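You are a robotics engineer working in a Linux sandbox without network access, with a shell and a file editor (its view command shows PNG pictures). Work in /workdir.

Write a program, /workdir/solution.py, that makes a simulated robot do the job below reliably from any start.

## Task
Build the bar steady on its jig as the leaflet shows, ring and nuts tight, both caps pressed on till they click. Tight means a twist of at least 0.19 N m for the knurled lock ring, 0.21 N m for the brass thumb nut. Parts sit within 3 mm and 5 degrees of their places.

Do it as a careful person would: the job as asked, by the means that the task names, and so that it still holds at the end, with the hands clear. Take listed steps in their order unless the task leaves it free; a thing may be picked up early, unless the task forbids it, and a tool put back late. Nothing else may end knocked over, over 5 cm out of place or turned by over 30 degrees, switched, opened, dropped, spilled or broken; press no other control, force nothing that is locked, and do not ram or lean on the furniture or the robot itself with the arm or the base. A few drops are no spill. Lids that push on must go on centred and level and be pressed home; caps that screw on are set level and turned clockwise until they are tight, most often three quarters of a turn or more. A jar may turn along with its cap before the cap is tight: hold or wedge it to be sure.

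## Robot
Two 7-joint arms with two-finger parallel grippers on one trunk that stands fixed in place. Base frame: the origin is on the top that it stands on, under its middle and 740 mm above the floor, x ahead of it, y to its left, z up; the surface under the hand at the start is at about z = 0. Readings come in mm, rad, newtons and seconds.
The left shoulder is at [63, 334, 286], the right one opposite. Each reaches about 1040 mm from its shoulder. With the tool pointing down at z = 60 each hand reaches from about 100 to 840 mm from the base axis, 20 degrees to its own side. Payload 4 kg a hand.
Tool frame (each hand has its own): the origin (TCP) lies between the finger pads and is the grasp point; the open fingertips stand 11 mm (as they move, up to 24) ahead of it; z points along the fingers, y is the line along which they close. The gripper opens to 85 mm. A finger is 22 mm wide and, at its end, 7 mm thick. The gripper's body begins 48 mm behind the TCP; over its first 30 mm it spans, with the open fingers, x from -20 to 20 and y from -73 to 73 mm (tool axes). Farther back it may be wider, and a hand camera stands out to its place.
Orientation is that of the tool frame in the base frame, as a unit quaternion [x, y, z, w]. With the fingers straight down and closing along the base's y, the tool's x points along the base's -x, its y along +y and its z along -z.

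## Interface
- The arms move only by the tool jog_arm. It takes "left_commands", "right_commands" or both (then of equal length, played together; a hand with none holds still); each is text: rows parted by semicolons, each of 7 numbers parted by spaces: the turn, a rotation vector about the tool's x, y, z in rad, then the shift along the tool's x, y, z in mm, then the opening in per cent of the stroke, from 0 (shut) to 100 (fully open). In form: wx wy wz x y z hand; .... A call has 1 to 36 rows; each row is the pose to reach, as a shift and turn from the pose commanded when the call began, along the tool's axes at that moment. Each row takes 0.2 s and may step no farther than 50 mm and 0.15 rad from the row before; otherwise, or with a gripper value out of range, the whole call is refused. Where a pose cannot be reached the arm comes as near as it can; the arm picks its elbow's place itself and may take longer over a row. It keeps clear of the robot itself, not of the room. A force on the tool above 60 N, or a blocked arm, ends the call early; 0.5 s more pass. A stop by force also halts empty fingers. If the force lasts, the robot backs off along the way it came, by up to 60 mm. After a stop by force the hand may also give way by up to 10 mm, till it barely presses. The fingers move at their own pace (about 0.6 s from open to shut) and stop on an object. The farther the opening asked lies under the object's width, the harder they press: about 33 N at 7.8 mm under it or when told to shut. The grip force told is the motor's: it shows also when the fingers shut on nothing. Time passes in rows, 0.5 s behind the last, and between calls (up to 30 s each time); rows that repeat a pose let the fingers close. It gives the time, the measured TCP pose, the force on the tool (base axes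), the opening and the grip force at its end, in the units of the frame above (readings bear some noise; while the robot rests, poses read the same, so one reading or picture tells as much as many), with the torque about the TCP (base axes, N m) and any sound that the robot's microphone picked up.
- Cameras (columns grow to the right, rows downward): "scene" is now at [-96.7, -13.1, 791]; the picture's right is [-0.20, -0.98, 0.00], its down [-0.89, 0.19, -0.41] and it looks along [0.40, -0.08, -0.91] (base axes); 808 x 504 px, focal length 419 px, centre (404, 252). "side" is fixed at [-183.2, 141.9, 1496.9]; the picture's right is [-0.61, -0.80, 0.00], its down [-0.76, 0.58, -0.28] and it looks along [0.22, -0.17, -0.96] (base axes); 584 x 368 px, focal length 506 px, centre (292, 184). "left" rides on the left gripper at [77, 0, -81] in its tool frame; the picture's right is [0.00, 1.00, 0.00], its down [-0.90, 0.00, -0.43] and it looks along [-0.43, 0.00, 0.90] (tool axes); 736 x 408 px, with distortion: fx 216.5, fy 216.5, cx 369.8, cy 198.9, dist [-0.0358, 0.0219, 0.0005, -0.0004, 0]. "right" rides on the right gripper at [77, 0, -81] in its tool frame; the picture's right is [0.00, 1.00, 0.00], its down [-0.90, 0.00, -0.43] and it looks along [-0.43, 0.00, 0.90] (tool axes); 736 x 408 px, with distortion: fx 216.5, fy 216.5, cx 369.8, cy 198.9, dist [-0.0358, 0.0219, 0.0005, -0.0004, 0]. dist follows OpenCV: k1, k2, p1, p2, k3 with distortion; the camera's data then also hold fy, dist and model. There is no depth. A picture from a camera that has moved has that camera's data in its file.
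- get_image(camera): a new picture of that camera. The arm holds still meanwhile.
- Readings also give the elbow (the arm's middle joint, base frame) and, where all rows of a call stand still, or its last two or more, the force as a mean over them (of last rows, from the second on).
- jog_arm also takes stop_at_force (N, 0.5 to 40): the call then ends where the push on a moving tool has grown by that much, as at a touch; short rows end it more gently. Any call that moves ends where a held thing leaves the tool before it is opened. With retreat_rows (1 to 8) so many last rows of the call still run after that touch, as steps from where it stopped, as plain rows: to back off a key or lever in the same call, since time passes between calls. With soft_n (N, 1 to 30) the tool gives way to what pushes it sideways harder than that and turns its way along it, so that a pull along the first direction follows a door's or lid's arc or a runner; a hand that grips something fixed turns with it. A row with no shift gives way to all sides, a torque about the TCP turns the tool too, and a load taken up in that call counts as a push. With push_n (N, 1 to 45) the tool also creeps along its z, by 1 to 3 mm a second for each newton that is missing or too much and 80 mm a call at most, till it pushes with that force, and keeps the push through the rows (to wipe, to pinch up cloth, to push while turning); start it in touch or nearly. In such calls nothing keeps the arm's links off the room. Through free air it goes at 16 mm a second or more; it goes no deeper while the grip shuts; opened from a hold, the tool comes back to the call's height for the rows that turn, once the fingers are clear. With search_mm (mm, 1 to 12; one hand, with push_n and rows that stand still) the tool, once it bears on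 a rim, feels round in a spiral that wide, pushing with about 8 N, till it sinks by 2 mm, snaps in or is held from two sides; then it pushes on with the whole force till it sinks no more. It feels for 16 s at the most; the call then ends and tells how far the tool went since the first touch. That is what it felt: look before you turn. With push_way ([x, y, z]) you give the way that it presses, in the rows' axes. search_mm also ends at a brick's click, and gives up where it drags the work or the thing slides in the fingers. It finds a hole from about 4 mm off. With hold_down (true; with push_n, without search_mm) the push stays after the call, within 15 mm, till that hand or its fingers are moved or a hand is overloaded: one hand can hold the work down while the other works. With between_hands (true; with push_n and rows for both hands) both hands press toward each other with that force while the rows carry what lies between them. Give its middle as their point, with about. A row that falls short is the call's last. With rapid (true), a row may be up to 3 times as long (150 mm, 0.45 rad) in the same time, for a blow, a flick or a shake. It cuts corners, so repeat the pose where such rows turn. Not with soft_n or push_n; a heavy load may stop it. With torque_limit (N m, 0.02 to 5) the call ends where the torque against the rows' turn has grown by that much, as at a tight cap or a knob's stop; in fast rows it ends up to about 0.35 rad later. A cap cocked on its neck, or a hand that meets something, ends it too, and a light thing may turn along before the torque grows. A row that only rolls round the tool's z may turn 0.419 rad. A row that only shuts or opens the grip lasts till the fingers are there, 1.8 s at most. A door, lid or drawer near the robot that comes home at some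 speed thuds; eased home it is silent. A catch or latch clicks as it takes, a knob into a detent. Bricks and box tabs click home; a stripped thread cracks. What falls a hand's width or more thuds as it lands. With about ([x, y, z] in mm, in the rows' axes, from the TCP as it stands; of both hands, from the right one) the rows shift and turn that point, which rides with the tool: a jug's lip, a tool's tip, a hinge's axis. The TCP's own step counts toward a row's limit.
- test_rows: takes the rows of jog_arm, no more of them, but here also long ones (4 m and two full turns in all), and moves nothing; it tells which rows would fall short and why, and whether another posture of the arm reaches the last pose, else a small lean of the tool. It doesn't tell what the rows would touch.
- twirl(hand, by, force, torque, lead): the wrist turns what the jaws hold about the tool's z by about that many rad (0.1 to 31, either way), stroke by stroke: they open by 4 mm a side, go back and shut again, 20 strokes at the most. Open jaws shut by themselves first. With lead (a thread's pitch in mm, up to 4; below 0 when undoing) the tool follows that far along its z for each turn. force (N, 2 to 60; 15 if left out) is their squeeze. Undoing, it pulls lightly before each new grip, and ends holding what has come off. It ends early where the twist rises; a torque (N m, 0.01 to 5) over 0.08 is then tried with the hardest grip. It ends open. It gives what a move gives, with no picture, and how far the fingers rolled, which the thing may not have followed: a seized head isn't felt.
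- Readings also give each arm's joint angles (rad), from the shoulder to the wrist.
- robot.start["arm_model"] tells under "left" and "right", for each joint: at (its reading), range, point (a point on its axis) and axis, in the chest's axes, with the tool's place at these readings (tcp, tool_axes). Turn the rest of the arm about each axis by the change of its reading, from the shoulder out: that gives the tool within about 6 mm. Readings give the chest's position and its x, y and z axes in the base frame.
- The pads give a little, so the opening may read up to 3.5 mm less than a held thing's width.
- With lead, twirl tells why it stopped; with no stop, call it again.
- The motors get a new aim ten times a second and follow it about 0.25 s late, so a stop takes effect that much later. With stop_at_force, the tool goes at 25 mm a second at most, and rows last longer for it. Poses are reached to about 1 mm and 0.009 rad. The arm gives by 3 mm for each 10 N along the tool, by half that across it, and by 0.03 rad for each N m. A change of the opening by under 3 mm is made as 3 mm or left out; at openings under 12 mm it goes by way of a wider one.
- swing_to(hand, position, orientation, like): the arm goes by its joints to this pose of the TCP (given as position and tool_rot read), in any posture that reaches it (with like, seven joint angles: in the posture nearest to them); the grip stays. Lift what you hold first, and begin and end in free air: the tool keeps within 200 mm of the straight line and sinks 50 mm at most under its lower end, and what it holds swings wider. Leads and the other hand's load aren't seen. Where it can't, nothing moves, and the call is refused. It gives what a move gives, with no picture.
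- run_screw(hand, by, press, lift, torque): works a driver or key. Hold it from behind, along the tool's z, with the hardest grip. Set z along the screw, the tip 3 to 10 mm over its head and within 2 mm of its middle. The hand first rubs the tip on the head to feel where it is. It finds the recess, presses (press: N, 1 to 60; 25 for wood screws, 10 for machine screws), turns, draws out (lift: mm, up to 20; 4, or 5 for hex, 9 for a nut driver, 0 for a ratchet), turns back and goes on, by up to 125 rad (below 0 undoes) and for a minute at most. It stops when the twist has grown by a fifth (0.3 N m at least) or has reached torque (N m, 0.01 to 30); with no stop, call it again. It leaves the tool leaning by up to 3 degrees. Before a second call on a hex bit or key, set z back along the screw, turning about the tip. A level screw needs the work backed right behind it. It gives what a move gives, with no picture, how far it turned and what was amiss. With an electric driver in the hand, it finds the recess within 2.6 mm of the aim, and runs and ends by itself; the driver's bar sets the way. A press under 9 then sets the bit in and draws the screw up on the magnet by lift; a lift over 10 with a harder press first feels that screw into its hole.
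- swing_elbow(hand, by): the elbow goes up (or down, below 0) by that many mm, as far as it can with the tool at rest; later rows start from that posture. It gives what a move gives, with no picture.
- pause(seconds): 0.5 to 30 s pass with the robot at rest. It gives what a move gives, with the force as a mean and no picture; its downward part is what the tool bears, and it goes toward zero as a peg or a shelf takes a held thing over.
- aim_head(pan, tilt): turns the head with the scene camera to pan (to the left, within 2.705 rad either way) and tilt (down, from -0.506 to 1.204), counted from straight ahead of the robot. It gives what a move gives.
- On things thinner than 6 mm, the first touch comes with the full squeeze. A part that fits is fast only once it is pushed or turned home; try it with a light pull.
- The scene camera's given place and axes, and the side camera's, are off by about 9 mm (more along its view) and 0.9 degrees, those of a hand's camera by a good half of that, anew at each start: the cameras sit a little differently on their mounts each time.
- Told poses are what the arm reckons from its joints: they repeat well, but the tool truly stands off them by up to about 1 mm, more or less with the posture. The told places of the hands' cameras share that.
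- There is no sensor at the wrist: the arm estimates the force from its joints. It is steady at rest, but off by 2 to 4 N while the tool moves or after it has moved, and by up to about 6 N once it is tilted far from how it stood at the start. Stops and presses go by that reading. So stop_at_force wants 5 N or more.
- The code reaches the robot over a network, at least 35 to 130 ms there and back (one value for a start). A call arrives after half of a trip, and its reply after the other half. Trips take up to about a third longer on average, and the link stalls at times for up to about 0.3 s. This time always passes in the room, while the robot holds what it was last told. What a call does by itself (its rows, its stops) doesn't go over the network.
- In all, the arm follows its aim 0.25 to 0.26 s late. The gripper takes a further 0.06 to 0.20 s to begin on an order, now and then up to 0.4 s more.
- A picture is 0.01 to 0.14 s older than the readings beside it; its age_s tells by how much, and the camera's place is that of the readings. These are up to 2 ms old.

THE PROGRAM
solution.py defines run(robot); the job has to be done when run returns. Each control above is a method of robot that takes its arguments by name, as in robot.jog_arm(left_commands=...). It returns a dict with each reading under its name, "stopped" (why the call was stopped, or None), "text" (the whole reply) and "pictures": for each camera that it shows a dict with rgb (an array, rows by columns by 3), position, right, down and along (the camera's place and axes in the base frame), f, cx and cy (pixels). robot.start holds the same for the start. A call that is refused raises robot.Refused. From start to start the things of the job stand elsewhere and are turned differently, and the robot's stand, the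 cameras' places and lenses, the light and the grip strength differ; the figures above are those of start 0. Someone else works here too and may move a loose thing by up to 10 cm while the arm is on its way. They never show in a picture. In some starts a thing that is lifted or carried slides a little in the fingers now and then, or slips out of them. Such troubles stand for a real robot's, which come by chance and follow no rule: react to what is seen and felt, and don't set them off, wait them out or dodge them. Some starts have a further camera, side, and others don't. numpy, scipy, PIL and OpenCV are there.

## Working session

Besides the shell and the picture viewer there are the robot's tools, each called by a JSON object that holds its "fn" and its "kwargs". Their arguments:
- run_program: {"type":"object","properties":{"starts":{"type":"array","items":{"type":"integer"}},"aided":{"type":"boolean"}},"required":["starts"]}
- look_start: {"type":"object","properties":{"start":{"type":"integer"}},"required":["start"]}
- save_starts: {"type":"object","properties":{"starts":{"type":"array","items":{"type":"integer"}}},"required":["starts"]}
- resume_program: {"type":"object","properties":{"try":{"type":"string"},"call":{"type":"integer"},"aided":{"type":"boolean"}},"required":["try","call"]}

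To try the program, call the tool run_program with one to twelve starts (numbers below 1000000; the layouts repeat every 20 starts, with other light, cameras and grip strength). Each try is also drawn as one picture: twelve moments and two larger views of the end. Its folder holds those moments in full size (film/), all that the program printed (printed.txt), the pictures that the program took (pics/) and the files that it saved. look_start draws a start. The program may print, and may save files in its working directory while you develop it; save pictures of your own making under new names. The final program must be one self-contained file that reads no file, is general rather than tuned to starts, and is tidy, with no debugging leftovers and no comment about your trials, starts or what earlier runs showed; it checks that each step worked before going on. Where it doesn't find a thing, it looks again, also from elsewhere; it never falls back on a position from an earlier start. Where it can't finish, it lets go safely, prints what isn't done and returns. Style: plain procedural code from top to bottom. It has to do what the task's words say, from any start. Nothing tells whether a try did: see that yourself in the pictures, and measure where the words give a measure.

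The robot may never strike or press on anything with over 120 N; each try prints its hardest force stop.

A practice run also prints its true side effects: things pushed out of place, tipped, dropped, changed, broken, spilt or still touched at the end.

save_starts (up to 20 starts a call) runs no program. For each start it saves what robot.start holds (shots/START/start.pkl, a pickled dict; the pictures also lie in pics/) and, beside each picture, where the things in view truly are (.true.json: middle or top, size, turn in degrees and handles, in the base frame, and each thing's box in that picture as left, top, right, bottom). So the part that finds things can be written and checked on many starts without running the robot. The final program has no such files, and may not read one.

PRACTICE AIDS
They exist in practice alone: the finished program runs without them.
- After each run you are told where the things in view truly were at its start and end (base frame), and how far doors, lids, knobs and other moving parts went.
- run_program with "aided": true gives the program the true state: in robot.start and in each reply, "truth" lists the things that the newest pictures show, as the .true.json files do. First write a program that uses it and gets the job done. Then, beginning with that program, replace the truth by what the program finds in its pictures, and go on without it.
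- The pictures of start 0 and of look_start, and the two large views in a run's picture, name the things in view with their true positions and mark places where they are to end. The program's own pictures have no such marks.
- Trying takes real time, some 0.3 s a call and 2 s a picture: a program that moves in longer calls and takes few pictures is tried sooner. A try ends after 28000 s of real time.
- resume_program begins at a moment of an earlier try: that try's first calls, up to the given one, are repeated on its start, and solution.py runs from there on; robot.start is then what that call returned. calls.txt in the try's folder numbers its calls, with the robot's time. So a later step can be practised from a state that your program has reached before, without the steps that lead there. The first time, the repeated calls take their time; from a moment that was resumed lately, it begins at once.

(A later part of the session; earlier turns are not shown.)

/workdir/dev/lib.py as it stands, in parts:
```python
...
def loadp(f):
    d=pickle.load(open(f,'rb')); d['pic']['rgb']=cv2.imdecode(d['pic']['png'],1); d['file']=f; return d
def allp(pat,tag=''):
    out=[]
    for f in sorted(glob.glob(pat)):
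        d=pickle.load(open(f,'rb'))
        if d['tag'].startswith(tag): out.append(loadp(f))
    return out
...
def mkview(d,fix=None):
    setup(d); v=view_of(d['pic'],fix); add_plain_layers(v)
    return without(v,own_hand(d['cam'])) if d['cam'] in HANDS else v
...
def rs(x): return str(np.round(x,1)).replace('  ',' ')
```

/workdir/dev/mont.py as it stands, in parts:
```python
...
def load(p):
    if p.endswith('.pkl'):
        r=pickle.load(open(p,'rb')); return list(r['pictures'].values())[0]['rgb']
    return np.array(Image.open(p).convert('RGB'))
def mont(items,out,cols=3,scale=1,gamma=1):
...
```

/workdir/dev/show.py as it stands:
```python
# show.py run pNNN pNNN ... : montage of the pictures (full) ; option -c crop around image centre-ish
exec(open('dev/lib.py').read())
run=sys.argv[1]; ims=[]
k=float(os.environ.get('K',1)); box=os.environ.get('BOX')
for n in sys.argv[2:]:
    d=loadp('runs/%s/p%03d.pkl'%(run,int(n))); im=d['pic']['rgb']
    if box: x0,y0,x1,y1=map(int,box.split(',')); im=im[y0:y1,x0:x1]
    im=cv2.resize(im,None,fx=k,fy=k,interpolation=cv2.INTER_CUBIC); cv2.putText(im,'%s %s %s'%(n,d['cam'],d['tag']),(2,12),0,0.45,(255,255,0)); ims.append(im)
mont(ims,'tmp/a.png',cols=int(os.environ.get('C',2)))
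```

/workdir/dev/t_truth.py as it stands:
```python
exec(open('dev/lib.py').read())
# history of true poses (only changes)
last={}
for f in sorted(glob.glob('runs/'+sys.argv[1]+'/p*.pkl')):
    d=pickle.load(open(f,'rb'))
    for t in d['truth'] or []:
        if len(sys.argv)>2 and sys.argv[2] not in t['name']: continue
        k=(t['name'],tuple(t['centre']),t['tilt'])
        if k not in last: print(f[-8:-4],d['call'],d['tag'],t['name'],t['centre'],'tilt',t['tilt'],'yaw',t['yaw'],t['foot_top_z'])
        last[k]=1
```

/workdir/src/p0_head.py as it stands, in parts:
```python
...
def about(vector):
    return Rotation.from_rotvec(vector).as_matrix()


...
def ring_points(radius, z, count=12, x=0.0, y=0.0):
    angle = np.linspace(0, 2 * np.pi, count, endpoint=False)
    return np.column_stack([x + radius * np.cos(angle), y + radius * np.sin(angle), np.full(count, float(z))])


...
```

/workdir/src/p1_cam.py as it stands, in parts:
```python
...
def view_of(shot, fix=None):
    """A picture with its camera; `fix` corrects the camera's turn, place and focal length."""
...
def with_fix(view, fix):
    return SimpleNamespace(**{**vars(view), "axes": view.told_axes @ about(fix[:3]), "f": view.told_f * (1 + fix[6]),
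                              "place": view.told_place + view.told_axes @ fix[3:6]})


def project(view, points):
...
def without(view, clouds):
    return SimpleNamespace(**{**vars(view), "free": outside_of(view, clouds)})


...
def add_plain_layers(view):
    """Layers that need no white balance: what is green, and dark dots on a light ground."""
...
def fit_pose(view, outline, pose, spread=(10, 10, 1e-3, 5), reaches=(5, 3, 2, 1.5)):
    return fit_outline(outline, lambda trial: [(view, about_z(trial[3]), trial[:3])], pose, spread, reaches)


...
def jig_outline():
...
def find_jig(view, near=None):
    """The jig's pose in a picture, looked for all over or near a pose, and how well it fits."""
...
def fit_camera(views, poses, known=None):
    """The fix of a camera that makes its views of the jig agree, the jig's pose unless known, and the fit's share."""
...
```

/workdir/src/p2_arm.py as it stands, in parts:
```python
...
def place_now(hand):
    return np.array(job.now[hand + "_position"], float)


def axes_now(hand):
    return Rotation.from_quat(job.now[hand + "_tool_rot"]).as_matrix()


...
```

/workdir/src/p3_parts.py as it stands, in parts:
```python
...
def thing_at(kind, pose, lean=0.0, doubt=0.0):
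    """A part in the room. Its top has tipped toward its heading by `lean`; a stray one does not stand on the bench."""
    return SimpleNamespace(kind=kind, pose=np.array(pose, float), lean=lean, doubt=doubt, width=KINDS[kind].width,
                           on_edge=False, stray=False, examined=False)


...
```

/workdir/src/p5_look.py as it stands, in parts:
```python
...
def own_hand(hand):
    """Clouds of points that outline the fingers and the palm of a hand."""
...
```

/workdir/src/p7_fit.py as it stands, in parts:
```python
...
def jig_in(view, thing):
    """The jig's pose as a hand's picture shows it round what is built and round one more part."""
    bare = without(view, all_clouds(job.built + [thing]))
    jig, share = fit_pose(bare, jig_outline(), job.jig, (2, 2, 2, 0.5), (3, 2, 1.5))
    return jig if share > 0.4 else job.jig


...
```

```bash
cd /workdir && cat > dev/t_cal.py <<'E'
exec(open('dev/lib.py').read())
for run in sys.argv[1:]:
    D=allp('runs/'+run+'/p0[01]*.pkl','calibrate')
    last=loadp(sorted(glob.glob('runs/'+run+'/p*.pkl'))[-1])
    print(run,'jig',last['jig'])
    for h in HANDS:
        E=[d for d in D if d['cam']==h]
        V=[mkview(d) for d in E]; R=[find_jig(v,d['jig']) for v,d in zip(V,E)]
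        ok=[k for k,r in enumerate(R) if r[1]>0.5]
        if not ok: continue
        fix,jig,share=fit_camera([V[k] for k in ok],[R[k][0] for k in ok])
        print('  ',h,np.array([r[1] for r in R]),'fix',np.degrees(fix[:3]),fix[3:6],'%.4f'%fix[6],'jig',jig,'%.2f'%share)
        if os.environ.get('V'):
            for k in ok:
                v=with_fix(V[k],fix); p,s=fit_pose(v,jig_outline(),jig,(2,2,2,0.5),(3,2,1.5))
                print('        ',rs(v.place),rs(np.array(E[k]['now'][h+'_joint angles'])),p-jig,'%.2f'%s)
E
V=1 python3 dev/t_cal.py 033_start120 033_start112 033_start114; cat runs/034_start120/printed.txt | head -12
```

```text
033_start120 jig [ 311.31 -104.67    0.13   -0.1 ]
   left [0.98 1.   0.98 0.99 1.  ] fix [-0.03 -0.5   0.14] [-0.03 -4.97 -2.52] 0.0021 jig [ 311.31 -104.67    0.13   -0.1 ] 0.98
         [319.  58.8 253.9] [ 0.8 0.3 0.  1.9 -0.4 0.7 -2.1] [ 0.01  0.07  0.   -0.02] 0.98
         [279.2 -72.2 293.7] [ 1.3 0.3 -0.  2.1 0.4 0.6 -1.1] [-0.05 -0.09  0.02 -0.  ] 1.00
         [444.9 -95.2 179. ] [ 0.8 0.8 -0.  1.3 -0.3 1.3 -0.7] [-0.02 -0.01  0.09 -0.02] 0.98
         [ 319.3 -249.8 254.4] [ 1.1 0.9 -0.  0.9 0.2 1.7 0.4] [ 0.14  0.11 -0.14 -0.01] 0.97
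         [364.8 -95.3 293.3] [ 0.7 0.9 -0.1 0.9 -0.2 1.6 2.4] [-0.07  0.03 -0.04  0.01] 0.99
   right [0.97 0.66 0.69 0.58 0.98] fix [ 0.14 -0.33  0.37] [-6.4  -7.19  6.8 ] 0.0216 jig [ 311.15 -104.9     0.18   -0.36] 0.71
         [302.2 -53.9 284.1] [ 1.2 0.5 -0.  1.7 0.3 1.2 -2.4] [-0.12  0.07 -0.14  0.05] 0.98
         [ 263.6 -203.6 171.4] [ 0.5 0.2 -0.  2.4 -0.7 0.2 -2. ] [-0.36 -1.35  0.85 -0.04] 0.82
         [440.3 -89.1 171.5] [ 0.5 0.6 -0.  1.8 -0.2 1.1 -0.4] [ 1.43  0.39  1.23 -0.13] 0.90
         [312.5 25.7 172.3] [ 0.9 0.6 -0.  1.8 0.2 1.1 0.5] [-0.11  1.35  1.2   0.  ] 0.84
         [ 354.3 -122.6 284.7] [ 0.3 0.5 -0.  1.7 -0.2 1.2 2.4] [-0.27 -0.06  0.69  0.  ] 0.96
033_start112 jig [ 312.23 -104.82    0.29    0.05]
   left [0.98 1.   0.98 0.98 1.  ] fix [ 0.16 -0.31  0.19] [-0.22 -1.28  5.2 ] 0.0012 jig [ 312.23 -104.82    0.29    0.05] 0.98
         [298.5 34. 251.3] [ 0.9 0.3 0.  1.9 -0.4 0.7 -2.2] [-0.1  -0.34 -0.26 -0.02] 0.99
         [256.8 -85.4 286.7] [ 1.3 0.3 -0.  2.  0.4 0.7 -1.2] [ 0.06  0.07  0.19 -0.01] 0.99
         [ 417.6 -111.4 175.8] [ 0.9 0.8 -0.  1.3 -0.3 1.3 -0.8] [ 0.07 -0.05 -0.09  0.04] 0.96
         [ 299.8 -256.9 252. ] [ 1.2 0.9 -0.  0.8 0.1 1.7 0.4] [-0.11  0.18  0.18  0.  ] 0.98
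         [ 349.1 -112.  286.7] [ 0.8 0.9 -0.  1. -0.2 1.6 2.4] [ 0.   -0.01  0.23 -0.01] 0.99
   right [0.92 0.96 0.9  0.96 0.93] fix [-0.22 -0.55  0.02] [ -2.62  -0.27 -17.7 ] 0.0013 jig [ 311.93 -104.8     0.17   -0.27] 0.98
         [276.5 -67.3 303.8] [ 1.2 0.4 0.  1.8 0.3 1.2 -2.4] [-0.03  0.02  0.14 -0.  ] 1.00
         [ 223. -249.4 265.3] [ 0.5 -0.1 -0.  2.4 -0.4 0.6 -2.3] [-0.24  0.09  0.58  0.04] 0.96
         [ 429.1 -108.1 189.9] [ 0.5 0.5 -0.  1.9 -0.2 1.1 -0.4] [ 0.08  0.02 -0.07  0.05] 0.98
         [295.9 18.8 189.8] [ 0.9 0.5 -0.  1.9 0.2 1.  0.5] [ 0.05 -0.22 -0.23 -0.02] 0.96
         [ 340.3 -138.3 304.3] [ 0.3 0.4 -0.  1.8 -0.3 1.2 2.5] [-0.12 -0.12  0.44  0.02] 0.99
033_start114 jig [ 311.92 -105.52    0.24    0.09]
   left [0.98 1.   0.97 0.98 1.  ] fix [-0.18 -0.03 -0.38] [ 2.13 -0.65  5.9 ] 0.0031 jig [ 311.92 -105.52    0.24    0.09] 0.98
         [320.4 33.8 251.9] [ 0.9 0.3 0.  1.9 -0.4 0.7 -2.1] [ 0.03 -0.14  0.07 -0.03] 0.98
         [273.3 -86.3 286.3] [ 1.3 0.3 -0.  2.  0.4 0.6 -1.1] [-0.09  0.11  0.33  0.  ] 1.00
         [ 436.2 -112.2 176.7] [ 0.8 0.8 -0.  1.2 -0.3 1.3 -0.8] [ 0.03 -0.03 -0.22  0.03] 0.96
         [ 316.7 -255.4 251.7] [ 1.2 0.9 -0.  0.8 0.2 1.8 0.4] [-0.02  0.18  0.09  0.03] 0.98
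         [ 368.8 -108.2 286. ] [ 0.7 0.9 -0.  0.9 -0.2 1.6 2.4] [-0.14 -0.04  0.02  0.  ] 0.99
   right [1.   0.79 0.77 0.79 1.  ] fix [ 0.2   0.05 -0.19] [ 2.78 -9.48  4.75] 0.0043 jig [ 312.95 -105.38   -0.05    0.32] 0.95
         [295.9 -76.3 286.3] [ 1.2 0.4 -0.  1.8 0.3 1.2 -2.4] [ 0.09  0.05  0.35 -0.03] 0.99
         [ 254.5 -217.  171.5] [ 0.5 0.2 -0.  2.5 -0.8 0.3 -1.9] [-0.08  0.18  0.23  0.09] 0.92
         [ 443.4 -114.  170.9] [ 0.5 0.6 -0.  1.8 -0.2 1.1 -0.4] [-0.22 -0.2  -0.36  0.04] 0.96
         [321.5 14.2 171.4] [ 0.9 0.5 -0.  1.8 0.2 1.1 0.5] [-0.11  0.4   0.12  0.01] 0.97
         [ 357.1 -128.9 286.6] [ 0.2 0.5 -0.  1.7 -0.2 1.2 2.5] [-0.02 -0.13 -0.38 -0.04] 1.00
start 234.0 [312.4, -104.1, 113.4] [ 0.002 -0.002 -1.   ] [1.5, 0.8, 1.3] [-0.02, 0.49, 0.0] 46.8 31.4 None
    {'name': 'bronze sleeve', 'centre': [312.0, -105.0, 47.0], 'size': [32.0, 32.0, 70.0], 'yaw': 99.0, 'tilt': 0, 'foot_top_z': [12.0, 82.0]}
    {'name': 'blue steady housing', 'centre': [325.0, -105.0, 37.0], 'size': [149.0, 142.0, 50.0], 'yaw': -90.0, 'tilt': 0, 'foot_top_z': [12.0, 62.0]}
    {'name': 'ball bearing', 'centre': [118.0, 29.0, 6.0], 'size': [47.0, 47.0, 12.0], 'yaw': -149.0, 'tilt': 0, 'foot_top_z': [0.0, 12.0]}
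    {'name': 'ball bearing', 'centre': [316.0, -104.0, 93.0], 'size': [47.0, 47.0, 12.0], 'yaw': -49.0, 'tilt': 1, 'foot_top_z': [87.0, 100.0]}
feel 235.4 [312.9, -103.7, 108.1] [ 0.004 -0.004 -1.   ] [-1.9, -0.4, 0.4] [0.21, -0.16, -0.07] 46.8 31.7 stopped in row 3 (right hand): the force on the tool changed by as much as was asked; the commanded pose now lies on the row's line, as far along as the tool got
    {'name': 'bronze sleeve', 'centre': [312.0, -105.0, 47.0], 'size': [32.0, 32.0, 70.0], 'yaw': 99.0, 'tilt': 0, 'foot_top_z': [12.0, 82.0]}
    {'name': 'blue steady housing', 'centre': [325.0, -105.0, 37.0], 'size': [149.0, 142.0, 50.0], 'yaw': -90.0, 'tilt': 0, 'foot_top_z': [12.0, 62.0]}
    {'name': 'ball bearing', 'centre': [118.0, 29.0, 6.0], 'size': [47.0, 47.0, 12.0], 'yaw': -149.0, 'tilt': 0, 'foot_top_z': [0.0, 12.0]}
    {'name': 'ball bearing', 'centre': [316.0, -104.0, 88.0], 'size': [47.0, 47.0, 12.0], 'yaw': -50.0, 'tilt': 5, 'foot_top_z': [79.0, 96.0]}
feel 236.6 [313.3, -103.8, 107.3] [ 0.004 -0.002 -1.   ] [-1.1, -1.3, 0.5] [0.22, -0.13, -0.1] 46.8 32.2 stopped in row 2 (right hand): the force on the tool changed by as much as was asked; the commanded pose now lies on the row's line, as far along as the tool got
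    {'name': 'bronze sleeve', 'centre': [312.0, -105.0, 47.0], 'size': [32.0, 32.0, 70.0], 'yaw': 99.0, 'tilt': 0, 'foot_top_z': [12.0, 82.0]}
```

```bash
cd /workdir; python3 dev/show.py 033_start114 23 24 25 28; python3 dev/t_truth.py 033_start114 'blue steady housing' | sed -n 1,12p; cat runs/0{26,27,28,29,30,31,32,33}_*/printed.txt 2>/dev/null | grep 'trying again' | sed 's/; the commanded.*//; s/(left hand)//; s/(right hand)//; s/left\b/H/; s/right\b/H/' | sort | uniq -c | sort -rn | head -60
```

```text
p000 0 start blue steady housing [387.0, 301.0, 25.0] tilt 0 yaw -25.0 [0.0, 50.0]
p024 66 pick_up  housing  blue steady housing [387.0, 302.0, 25.0] tilt 0 yaw -25.0 [0.0, 50.0]
p025 71 measure left blue steady housing [326.0, -105.0, 124.0] tilt 0 yaw -90.0 [99.0, 150.0]
p026 78 measure left blue steady housing [325.0, -106.0, 125.0] tilt 3 yaw -89.0 [95.0, 156.0]
p028 106 come_close  housing blue steady housing [400.0, 120.0, 25.0] tilt 0 yaw -60.0 [0.0, 50.0]
p029 113 pick_up  housing  blue steady housing [401.0, 120.0, 25.0] tilt 0 yaw -60.0 [0.0, 50.0]
p030 118 measure right blue steady housing [324.0, -106.0, 124.0] tilt 0 yaw -90.0 [98.0, 149.0]
p031 124 check housing right blue steady housing [325.0, -105.0, 37.0] tilt 0 yaw -90.0 [12.0, 62.0]
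     77 dropped; trying again
     16 the fingers did not close on the middle of the link; trying again
     12 the H arm was stopped on its way: stopped : the held thing H the tool
     10 the H arm was stopped on its way: stopped : the held thing left the tool
      9 the fingers did not close on the middle of the spacer; trying again
      8 the bearing slipped out of the fingers; trying again
      7 the fingers did not close on the middle of the nut; trying again
      6 the fingers did not close on the middle of the lock ring; trying again
      5 the link had to be drawn out of a nook; trying again
      5 the fingers did not close on the middle of the bearing; trying again
      4 the nut had to be drawn out of a nook; trying again
      4 the lock ring slipped out of the fingers; trying again
      4 the fingers did not close on the middle of the yellow cap; trying again
      4 neither hand can take the sleeve where it lies; trying again
      3 there is no room to take the nut from this side; trying again
      3 the nut slipped out of the fingers; trying again
      3 the H arm does not take the way; trying again
      2 the link slipped out of the fingers; trying again
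      2 the housing does not go on; trying again
      2 no bearing is to be seen; trying again
      2 neither hand can take the lock ring where it lies; trying again
      1 there is no room to take the red cap from this side; trying again
      1 there is no room to take the link from this side; trying again
      1 there is no room to take the bearing from this side; trying again
      1 the yellow cap is not where it was seen; trying again
      1 the nut is not held as its place needs; trying again
      1 the lock ring is gone from its thread; trying again
      1 the housing slipped out of the fingers; trying again
      1 the housing does not stay where it is seen; trying again
      1 the fingers did not close on the middle of the sleeve; trying again
      1 the fingers did not close on the middle of the red cap; trying again
      1 the bearing sticks in the housing's mouth; trying again
      1 the bearing is not where it was seen; trying again
      1 the bearing does not go on; trying again
      1 neither hand can take the yellow cap where it lies; trying again
```

View /workdir/tmp/a.png

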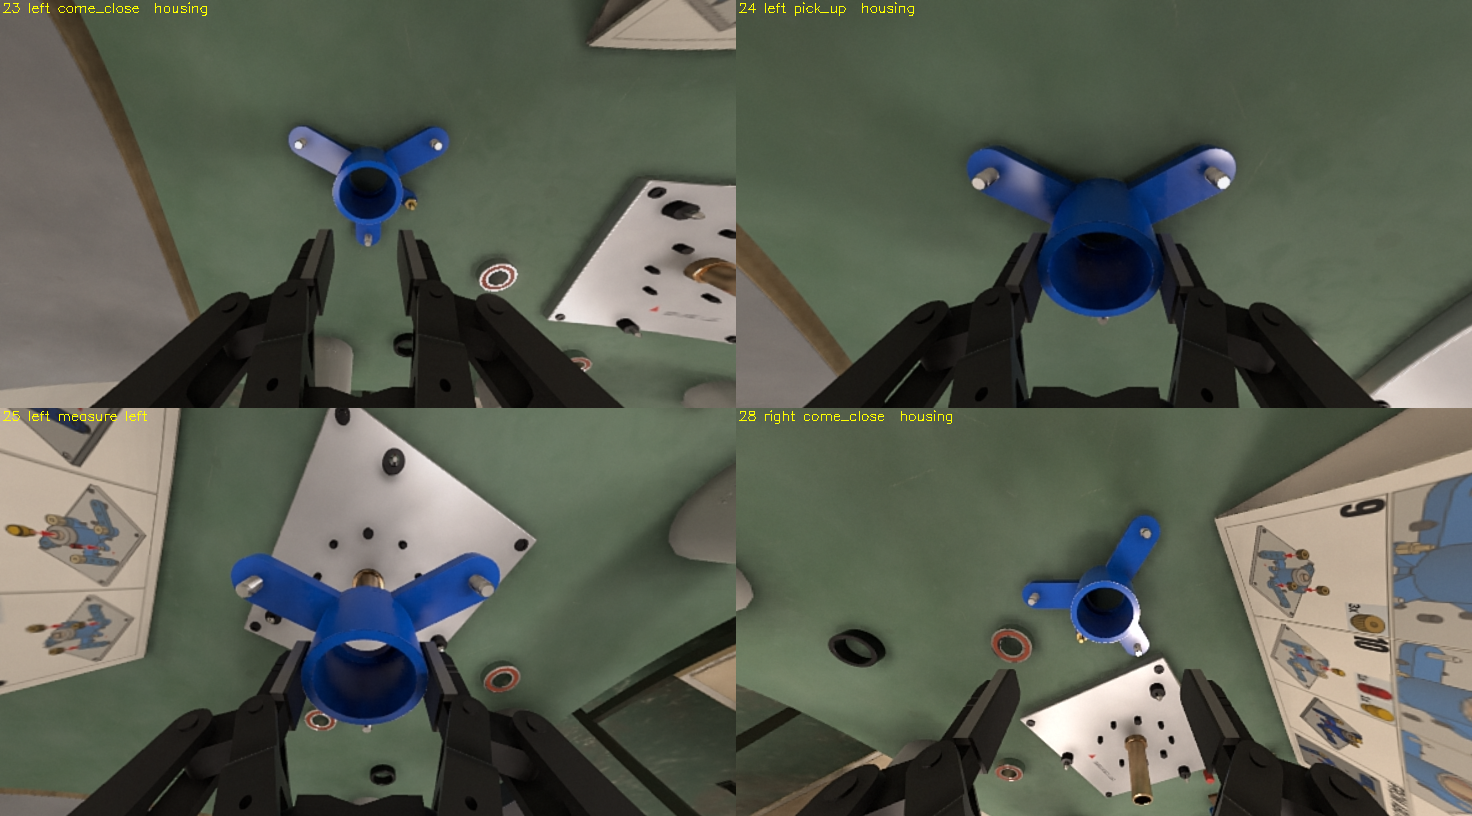

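```bash
cd /workdir && cat > dev/t_cal2.py <<'E'
# collects calibration picture sets of all logged runs -> tmp/calsets.pkl
exec(open('dev/lib.py').read())
out=[];seen=set()
for run in sorted(glob.glob('runs/0[23]*_start*'),reverse=True):
    s=int(run.split('start')[1])
    if s in seen or not os.path.exists(run+'/p010.pkl'): continue
    D=[d for d in (pickle.load(open(f,'rb'))|{'file':f} for f in sorted(glob.glob(run+'/p0[01]*.pkl'))) if d['tag'].startswith('calibrate') and d['cam'] in HANDS]
    if not D: continue
    seen.add(s)
    for h in HANDS:
        E=[d['file'] for d in D if d['cam']==h]
        if E: out.append((s,h,E))
pickle.dump(out,open('tmp/calsets.pkl','wb')); print(len(out),len(seen))
for s,h,E in out:
    E=[loadp(f) for f in E]
    V=[mkview(d) for d in E]; R=[find_jig(v,d['jig']) for v,d in zip(V,E)]
    ok=[k for k,r in enumerate(R) if r[1]>0.5]
    if not ok: print(s,h,'none'); continue
    fix,jig,share=fit_camera([V[k] for k in ok],[R[k][0] for k in ok])
    print(s,h[0],'%.2f'%share,np.array([r[1] for r in R]),'fix',np.degrees(fix[:3]),fix[3:6],'%.4f'%fix[6],jig,flush=True)
E
time python3 dev/t_cal2.py > tmp/cal2.txt; head -1 tmp/cal2.txt; tail -n +2 tmp/cal2.txt | sort -k3 -n | head -24 | sed 's/  */ /g'
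```

```text
122 61
120 r 0.71 [0.97 0.66 0.69 0.58 0.98] fix [ 0.14 -0.33 0.37] [-6.4 -7.19 6.8 ] 0.0216 [ 311.15 -104.9 0.18 -0.36]
15 l 0.76 [0.93 0.94 0.91 0.93 0.93] fix [ 0.23 -0.01 -0.36] [-2.87 -1.4 -6.31] 0.0008 [162.04 245.12 -0. 0.34]
28 r 0.78 [0.79 0.95 0.66 0.95 0.71] fix [-0.05 0.45 0.53] [ 3.85 0.24 13.17] 0.0145 [ 312.61 -205.12 -0.25 -0.24]
6 l 0.83 [0.98 0.99 0.98 0.98 1. ] fix [-0.22 -0.39 0.02] [-2.7 -5.36 -5.41] 0.0091 [ 312.06 -105.02 0.27 -0.44]
63 l 0.86 [0.97 0.98 0.96 0.98 0.99] fix [-0.18 -0.16 -0.5 ] [1.84 0.37 2.04] 0.0044 [ 311.04 -105.18 0.12 -0.25]
64 l 0.86 [0.98 0.98 0.96 0.98 0.98] fix [-0.85 -0.12 0.56] [-2.3 -0.32 -6.66] 0.0072 [ 261.62 -155.41 0.1 -0.67]
84 l 0.87 [0.99 0.99 0.99 0.99 0.99] fix [-0.78 0.31 -0.31] [ 1.14 0.42 -8.83] 0.0068 [ 262.45 -154.21 0.4 0.38]
13 l 0.88 [0.98 0.99 0.98 0.98 1. ] fix [-0.1 0.12 0.05] [ 3.16 -3.66 -6.14] 0.0028 [287.63 128.91 0.17 -44.86]
14 l 0.88 [0.99 1. 1. 0.98 1. ] fix [-0.5 0.17 0.25] [-3.11 -3.86 -4.71] 0.0054 [ 311.3 -103.32 0.26 -0.21]
15 r 0.88 [0.9 0.8 0.91 0.91 0.91] fix [-0.12 0.43 -0.36] [-7.2 -5.42 6.1 ] 0.0042 [161.46 244.48 0.21 0.1 ]
79 r 0.88 [1. 0.98 1. 0.99 1. ] fix [-0.47 -0.81 -0. ] [-0.35 -3.87 -3.54] 0.0062 [ 311.93 -154. 0.06 -0.06]
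46 l 0.89 [1. 1. 0.98 0.99 0.99] fix [-0.18 0.08 0.33] [-3.37 2.05 -7.99] 0.0070 [ 311.95 -104.51 0.18 -0.36]
47 l 0.89 [0.98 1. 0.99 0.98 1. ] fix [ 0.21 -0.37 -0.08] [ 6.29 -0.26 2.59] 0.0049 [ 312.97 -105.13 -0.08 -0.31]
11 r 0.90 [1. 0.99 0.98 0.98 1. ] fix [0.46 0.11 0.06] [ 1.49 -0.28 -2.64] 0.0039 [ 311.93 -205.18 0.34 -0.12]
20 l 0.90 [0.98 0.99 0.97 0.98 1. ] fix [-0.27 -0.27 0.02] [ 4.96 -3.13 3.9 ] 0.0025 [ 311.93 -103.88 0.32 -0.27]
21 l 0.90 [0.98 1. 1. 1. 1. ] fix [0.46 0.25 0.36] [ 2.44 2.77 -2.38] 0.0027 [ 261.94 -104.91 -0.02 -0.28]
44 l 0.90 [0.95 0.96 0.96 0.97 0.97] fix [-0.53 -0.09 -0.2 ] [-1.97 -3.6 -2.3 ] 0.0064 [ 261.4 -154.64 0.54 0.16]
5 l 0.91 [1. 1. 1. 1. 1.] fix [-0.48 -0.06 -0.38] [ 2.35 -3.3 -1.88] 0.0034 [ 311.53 -205.23 -0. 0.07]
64 r 0.91 [0.99 0.97 0.89 0.87 0.98] fix [ 0.45 -0.71 0.1 ] [4.38 2.75 8.21] 0.0046 [ 261.97 -154.92 -0.12 -0.38]
8 r 0.92 [1. 1. 1. 0.99 1. ] fix [ 0.2 -0.04 1.17] [ 3.78 -0.18 -0.83] 0.0010 [ 311.97 -205.35 -0.17 -1.21]
20 r 0.93 [1. 1. 1. 0.97 1. ] fix [ 0.27 -0.55 0.05] [-1.89 -0.67 -0.4 ] 0.0001 [ 312.16 -103.98 -0.13 -0.03]
24 r 0.93 [1. 0.99 0.98 0.98 1. ] fix [-0.73 -0.5 -0.33] [ 1.99 -4.62 1.49] 0.0050 [ 261.72 -155.6 0.39 -0.36]
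7 r 0.93 [0.95 1. 0.97 0.98 0.99] fix [ 0.4 0.24 -0.48] [2.38 1.91 8.89] 0.0031 [ 312.37 -105.07 0.15 0.01]
98 r 0.93 [0.98 0.97 1. 1. 0.99] fix [-0.09 0.39 0.04] [-0.75 2.14 4.6 ] 0.0070 [212.1 194.92 0.83 -0.01]
real	0m21.029s
user	0m18.448s
sys	0m0.467s
```

```bash
cd /workdir && cat > dev/t_cal3.py <<'E'
exec(open('dev/lib.py').read())
sets=pickle.load(open('tmp/calsets.pkl','rb'))
def grip_point(fix):
    # where a point on the bearing's top in the fingers is believed to be, along tool x / y, relative to an unfixed camera
    R=np.column_stack([[0,1,0],[-.9,0,-.43],[-.43,0,.9]]); R=Rotation.from_matrix(R).as_matrix()
    return R@about(fix[:3]),np.array([77,0,-81.])+R@fix[3:6],1+fix[6]
def diff(a,b,z=12):
    Ra,pa,fa=grip_point(a); Rb,pb,fb=grip_point(b)
    r=(np.array([0,0,z])-pb)@Rb; r=r/r[2]; r[:2]*=fb/fa; d=Ra@r; return (pa+d*(z-pa[2])/d[2])[:2]
if __name__=='__main__':
  res={}
  for s,h,E in sets:
    E=[loadp(f) for f in E]
    V=[mkview(d) for d in E]; fix=np.zeros(7); near=E[0]['jig']; hist=[]
    for it in range(4):
        W=[with_fix(v,fix) for v in V]
        R=[find_jig(v,near) for v in W]
        ok=[k for k,r in enumerate(R) if r[1]>0.5]
        fix,near,share=fit_camera([W[k] for k in ok],[R[k][0] for k in ok]); hist.append((fix,share))
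    res[s,h]=(fix,near,share)
    print(s,h[0],'%.2f'%np.linalg.norm(diff(hist[0][0],fix)),np.array([x[1] for x in hist]),np.array([100*x[0][6] for x in hist]),np.array([np.linalg.norm(diff(x[0],fix)) for x in hist]),fix[3:6],near,flush=True)
  pickle.dump(res,open('tmp/calres.pkl','wb'))
E
time python3 dev/t_cal3.py > tmp/cal3.txt; sort -k3 -n -r tmp/cal3.txt | head -24 | sed 's/  */ /g'
```

```text
120 r 1.39 [0.71 0.92 0.92 0.92] [2.16 0.64 0.5 0.49] [1.39 0.04 0. 0. ] [-6.36 -7.22 11.52] [ 311.09 -104.88 0.06 -0.29]
28 r 0.20 [0.78 0.95 0.95 0.95] [1.45 0.36 0.31 0.31] [0.2 0.02 0. 0. ] [ 4.2 0.61 15.2 ] [ 312.5 -204.96 0.5 -0.36]
114 r 0.11 [0.95 0.96 0.96 0.96] [0.43 0.16 0.14 0.14] [0.11 0.01 0. 0. ] [ 2.83 -9.45 5.32] [ 312.95 -105.38 -0. 0.36]
84 r 0.07 [0.98 0.98 0.98 0.98] [0.29 0.22 0.22 0.22] [0.07 0. 0. 0. ] [-2.31 -0.24 -4.22] [ 262.58 -154.8 -0. 0.26]
84 l 0.07 [0.87 0.87 0.88 0.88] [0.68 0.64 0.64 0.63] [0.07 0.01 0. 0. ] [ 1.11 0.35 -8.73] [ 262.45 -154.21 0.38 0.38]
79 r 0.07 [0.88 0.88 0.88 0.88] [0.62 0.61 0.61 0.61] [0.07 0.01 0.01 0. ] [-0.33 -3.92 -3.5 ] [ 311.93 -154.01 0.04 -0.03]
64 l 0.07 [0.86 0.86 0.86 0.86] [0.72 0.66 0.65 0.65] [0.07 0. 0. 0. ] [-2.3 -0.37 -6.51] [ 261.61 -155.41 0.08 -0.7 ]
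24 r 0.07 [0.93 0.93 0.93 0.94] [0.5 0.48 0.48 0.48] [0.07 0. 0. 0. ] [ 1.97 -4.67 1.56] [ 261.72 -155.59 0.35 -0.32]
98 r 0.06 [0.93 0.93 0.93 0.93] [0.7 0.8 0.82 0.83] [0.06 0.02 0. 0. ] [-0.74 2.16 4.35] [212.12 194.92 0.82 0. ]
63 l 0.06 [0.86 0.86 0.86 0.86] [0.44 0.45 0.45 0.45] [0.06 0.01 0. 0. ] [1.87 0.36 2.03] [ 311.05 -105.17 0.11 -0.21]
22 l 0.06 [0.98 0.98 0.98 0.98] [0.31 0.36 0.37 0.37] [0.06 0. 0. 0. ] [ 1.59 -5.53 4.7 ] [ 312.48 -105.11 0.2 0.28]
14 l 0.06 [0.88 0.88 0.88 0.88] [0.54 0.51 0.5 0.5 ] [0.06 0.01 0. 0. ] [-3.1 -3.9 -4.64] [ 311.3 -103.33 0.24 -0.24]
7 r 0.05 [0.93 0.93 0.93 0.93] [0.31 0.4 0.41 0.41] [0.05 0.01 0. 0. ] [2.41 1.94 8.72] [ 312.37 -105.08 0.15 0.01]
64 r 0.05 [0.91 0.91 0.91 0.91] [0.46 0.5 0.5 0.5 ] [0.05 0.01 0.01 0. ] [4.38 2.79 8.12] [ 261.98 -154.91 -0.1 -0.37]
62 r 0.05 [0.97 0.97 0.97 0.97] [0.3 0.36 0.36 0.36] [0.05 0. 0. 0. ] [ 3.12 0.74 -6.7 ] [ 311.88 -104.33 -0.02 0.02]
5 l 0.05 [0.91 0.91 0.91 0.91] [0.34 0.31 0.31 0.31] [0.05 0.01 0. 0. ] [ 2.36 -3.33 -1.81] [ 311.52 -205.22 -0.02 0.09]
43 r 0.05 [0.94 0.94 0.94 0.94] [0.55 0.56 0.56 0.56] [0.05 0. 0. 0. ] [-0.61 -3.04 -0.02] [ 311.89 -105.11 0.03 -0.27]
42 r 0.05 [0.95 0.95 0.95 0.95] [0.31 0.36 0.37 0.37] [0.05 0. 0. 0. ] [-4.23 1.24 -8.53] [ 311.78 -105.58 0.1 0.08]
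13 r 0.05 [0.95 0.95 0.95 0.95] [0.36 0.25 0.23 0.23] [0.05 0.01 0. 0. ] [ 3.58 1.49 10.72] [287.44 129.44 0.11 -45.04]
82 l 0.04 [0.97 0.97 0.97 0.97] [0.1 0.13 0.13 0.13] [0.04 0. 0. 0. ] [ 1.27 -1.91 10.05] [ 311.47 -104.62 0.03 -0.12]
80 r 0.04 [0.94 0.94 0.94 0.94] [0.1 0.13 0.13 0.13] [0.04 0. 0. 0. ] [ 0.29 -4.29 -2.86] [ 311.86 -104.4 0.04 -0.11]
76 r 0.04 [0.98 0.98 0.98 0.98] [0.33 0.34 0.34 0.34] [0.04 0. 0. 0. ] [ 5.62 1.94 -11.56] [ 311.96 -104.73 0.28 0.29]
65 r 0.04 [0.94 0.94 0.94 0.94] [0.71 0.73 0.73 0.73] [0.04 0. 0. 0. ] [-4.97 -0.06 7.72] [ 312.1 -204.88 -0.02 -0.21]
28 l 0.04 [0.95 0.96 0.96 0.96] [0.29 0.33 0.33 0.33] [0.04 0. 0. 0. ] [-1.71 2.42 2.5 ] [ 312.57 -204.95 0.11 -0.33]
real	0m58.497s
user	0m58.501s
sys	0m0.176s
```

```bash
cd /workdir && cat > dev/pnglib.py <<'E'
exec(open('dev/lib.py').read())
def shot(f):
    j=json.load(open(f[:-4]+'.json')); j['rgb']=cv2.imread(f)[...,::-1].copy(); return j
def pview(f,fix=None,width=85.3):
    j=shot(f); v=view_of(j,fix); add_plain_layers(v)
    h='left' if 'left' in f else 'right' if 'right' in f else None
    if not h: return v
    R=Rotation.from_matrix(np.column_stack([[0,1,0],[-.9,0,-.43],[-.43,0,.9]])).as_matrix()
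    A=v.told_axes@R.T; p=v.told_place-A@[77,0,-81.]
    job.now={h+'_position':p,h+'_tool_rot':Rotation.from_matrix(A).as_quat(),h+'_width':width}
    return without(v,own_hand(h))
E
cat > tmp/t.py <<'E'
exec(open('dev/pnglib.py').read())
d='runs/032_start120/pics/'
V=[pview(d+'%03d_right.png'%n) for n in (26,29,32,34,37)]
near=loadp('runs/033_start120/p010.pkl')['jig']; print(near)
fix=np.zeros(7)
for it in range(3):
    W=[with_fix(v,fix) for v in V]; R=[find_jig(v,near) for v in W]; ok=[k for k,r in enumerate(R) if r[1]>0.5]
    print([ (rs(r[0]),round(r[1],2)) for r in R])
    fix,near,share=fit_camera([W[k] for k in ok],[R[k][0] for k in ok]); print(share,np.degrees(fix[:3]),fix[3:],near)
    v=pview(d+'131_right.png',fix,46.8); p=place_now('right')
    pose,sh=fit_pose(v,KINDS['bearing'].outline,np.array([*p[:2],0,0.]),(5,5,1e-3,1e-3)); print('  grip',p,(pose[:3]-p)@axes_now('right'),sh)
    pose,sh=fit_pose(v,KINDS['bearing'].outline,np.array([*p[:2],0,0.]),(5,5,5,1e-3)); print('  grip free',pose[2],(pose[:3]-p)@axes_now('right'),sh)
    v=pview(d+'136_right.png',fix,46.8); p=place_now('right')
    pose,sh=fit_pose(v,KINDS['bearing'].outline,np.array([*p[:2],p[2]-25,0.]),(5,5,5,1e-3)); print('  meas free',pose[2],(pose[:3]-p)@axes_now('right'),sh)
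E
python3 tmp/t.py
```

```text
[319.19 -95.54   0.     0.03]
[('[ 301.1 -102.8  13.1  0.1]', np.float64(0.97)), ('[311.2 -99.8  5.3 -0.2]', np.float64(0.66)), ('[ 306.3 -109.7  0.8  1.3]', np.float64(0.64)), ('[ 321.8 -110.4  8.7  0.2]', np.float64(0.57)), ('[ 320.7 -101.6  13.6  0.1]', np.float64(0.98))]
0.8284409654272668 [ 0.18 -0.33  0.41] [-6.34 -7.12  9.27  0.01] [ 311.   -104.85    0.18   -0.39]
  grip [109.52 121.34  27.75] [-0.03  0.33 27.75] 0.5393939393939394
  grip free 2.083201097798365 [ 1.96  0.05 25.67] 0.676829268292683
  meas free 100.93419487375532 [ 1.72  0.11 25.98] 0.7073170731707317
[('[ 311. -105.  -0.5  -0.4]', np.float64(1.0)), ('[ 311. -105.5  0.3  -0.4]', np.float64(0.97)), ('[ 311.8 -104.6  1.3  -0.5]', np.float64(1.0)), ('[ 311.1 -104.2  0.7  -0.4]', np.float64(0.98)), ('[ 311. -104.8  0.4  -0.4]', np.float64(1.0))]
0.9073107049608355 [ 0.16 -0.26  0.19] [-6.36 -7.19 11.55  0.01] [ 311.1  -104.86    0.13   -0.19]
  grip [109.52 121.34  27.75] [ 0.51  0.48 27.75] 0.6606060606060606
  grip free 0.9061218753124891 [ 1.43  0.31 26.85] 0.7195121951219512
  meas free 100.6599113945788 [ 1.66  0.31 26.25] 0.6111111111111112
[('[ 310.9 -105.  -0.5  -0.1]', np.float64(1.0)), ('[ 311.3 -104.9  -0.3  -0.2]', np.float64(0.97)), ('[ 311.3 -104.7  0.7  -0.2]', np.float64(1.0)), ('[ 311.2 -104.9  0.1  -0.2]', np.float64(0.98)), ('[ 311.1 -104.8  0.4  -0.2]', np.float64(1.0))]
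0.910574412532637 [ 0.16 -0.26  0.18] [-6.35 -7.21 11.7   0.  ] [ 311.1  -104.87    0.13   -0.18]
  grip [109.52 121.34  27.75] [ 0.53  0.48 27.75] 0.6606060606060606
  grip free 0.8874108507670073 [ 1.46  0.31 26.87] 0.6890243902439024
  meas free 100.6533737420279 [ 1.63  0.31 26.26] 0.5925925925925926
```

```bash
cd /workdir && cat >> tmp/t.py <<'E'
r=pickle.load(open('runs/034_start120/a.pkl','rb'))
j=r['pictures']['right']; cv2.imwrite('tmp/x_right.png',j['rgb'][...,::-1]); json.dump({k:v for k,v in j.items() if k!='rgb'},open('tmp/x_right.json','w'))
ims=[]
for f,dz in ((d+'131_right.png',27.75),(d+'136_right.png',26.5),('tmp/x_right.png',26.5)):
    v=pview(f,fix,46.8); p=place_now('right')
    pose,sh=fit_pose(v,KINDS['bearing'].outline,np.array([*p[:2],p[2]-dz,0.]),(5,5,5,1e-3)); print(f,p,pose,(pose[:3]-p)@axes_now('right'),sh)
    if p[2]>100:
        job.jig=near; job.built=[thing_at('housing',near+[0,0,12,0])]; print('   jig',jig_in(v,thing_at('bearing',pose)))
    im=cv2.resize(v.rgb.astype(np.uint8),None,fx=6,fy=6,interpolation=cv2.INTER_CUBIC)
    for rr,z in ((23.3,11.2),(20.7,11.2),(15.2,11.2),(12.5,11.2),(23.3,0.8)):
        for q in project(v,ring_points(rr,z,36)+pose[:3]): cv2.circle(im,tuple(((q+0.5)*6).astype(int)),1,(0,255,0),-1)
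    ims.append(im[190*6:330*6,320*6:450*6])
mont(ims,'tmp/a.png',cols=3)
E
python3 tmp/t.py | tail -6
```

```text
  meas free 100.6599113945788 [ 1.66  0.31 26.25] 0.6111111111111112
[('[ 310.9 -105.  -0.5  -0.1]', np.float64(1.0)), ('[ 311.3 -104.9  -0.3  -0.2]', np.float64(0.97)), ('[ 311.3 -104.7  0.7  -0.2]', np.float64(1.0)), ('[ 311.2 -104.9  0.1  -0.2]', np.float64(0.98)), ('[ 311.1 -104.8  0.4  -0.2]', np.float64(1.0))]
0.910574412532637 [ 0.16 -0.26  0.18] [-6.35 -7.21 11.7   0.  ] [ 311.1  -104.87    0.13   -0.18]
  grip [109.52 121.34  27.75] [ 0.53  0.48 27.75] 0.6606060606060606
  grip free 0.8874108507670073 [ 1.46  0.31 26.87] 0.6890243902439024
  meas free 100.6533737420279 [ 1.63  0.31 26.26] 0.5925925925925926Traceback (most recent call last):
  File "/workdir/tmp/t.py", line 16, in <module>
    j=r['pictures']['right']; cv2.imwrite('tmp/x_right.png',j['rgb'][...,::-1]); json.dump({k:v for k,v in j.items() if k!='rgb'},open('tmp/x_right.json','w'))
                                                                                 ~~~~~~~~~^^^^^^^^^^^^^^^^^^^^^^^^^^^^^^^^^^^^^^^^^^^^^^^^^^^^^^^^^^^^^^^^^^^^^
    for chunk in iterable:
                 ^^^^^^^^
    yield from _iterencode_dict(o, _current_indent_level)
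    yield from chunks
    o = _default(o)
    raise TypeError(f'Object of type {o.__class__.__name__} '
                    f'is not JSON serializable')
TypeError: Object of type ndarray is not JSON serializable
```

View /workdir/tmp/a.png

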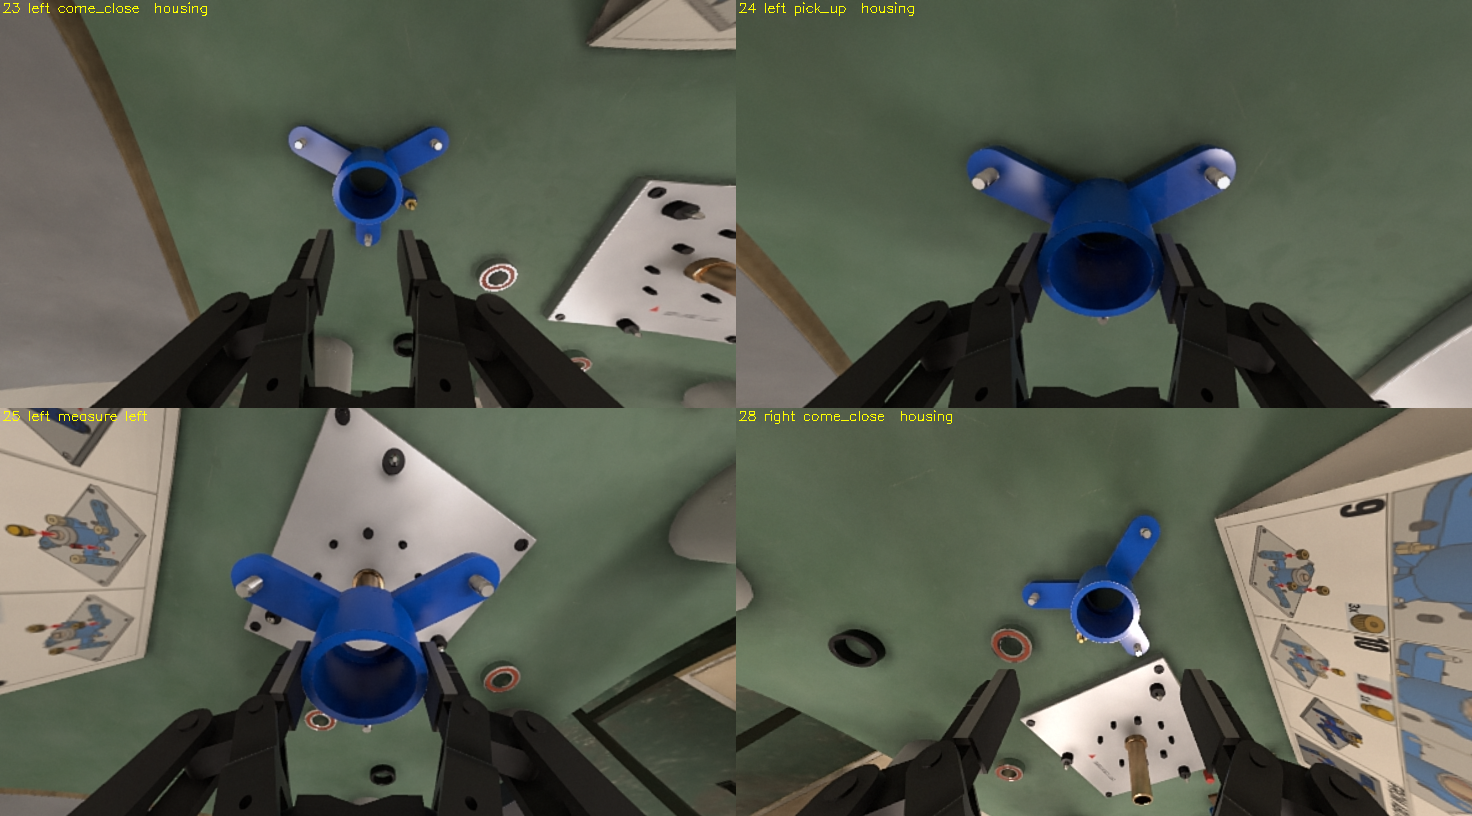

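```bash
cd /workdir && sed -i "s/json.dump({k:v for k,v in j.items() if k!='rgb'},open('tmp\/x_right.json','w'))/open('tmp\/x_right.json','w').write(json.dumps({k:np.asarray(v).tolist() for k,v in j.items() if k!='rgb'}))/" tmp/t.py && python3 tmp/t.py | tail -5
```

```text
runs/032_start120/pics/131_right.png [109.52 121.34  27.75] [110.87 122.09   0.89  -0.  ] [ 1.45  0.31 26.87] 0.7073170731707317
runs/032_start120/pics/136_right.png [ 312.08 -105.38  126.92] [ 313.24 -105.75   99.58   -0.  ] [ 1.21  0.36 27.33] 0.6848484848484848
   jig [ 311.24 -104.8     0.04   -0.24]
tmp/x_right.png [ 312.31 -104.29  114.7 ] [ 311.13 -104.67   86.01   -0.  ] [-1.29  0.28 28.69] 0.3473053892215569
   jig [ 311.62 -105.25   -0.04   -0.2 ]
```

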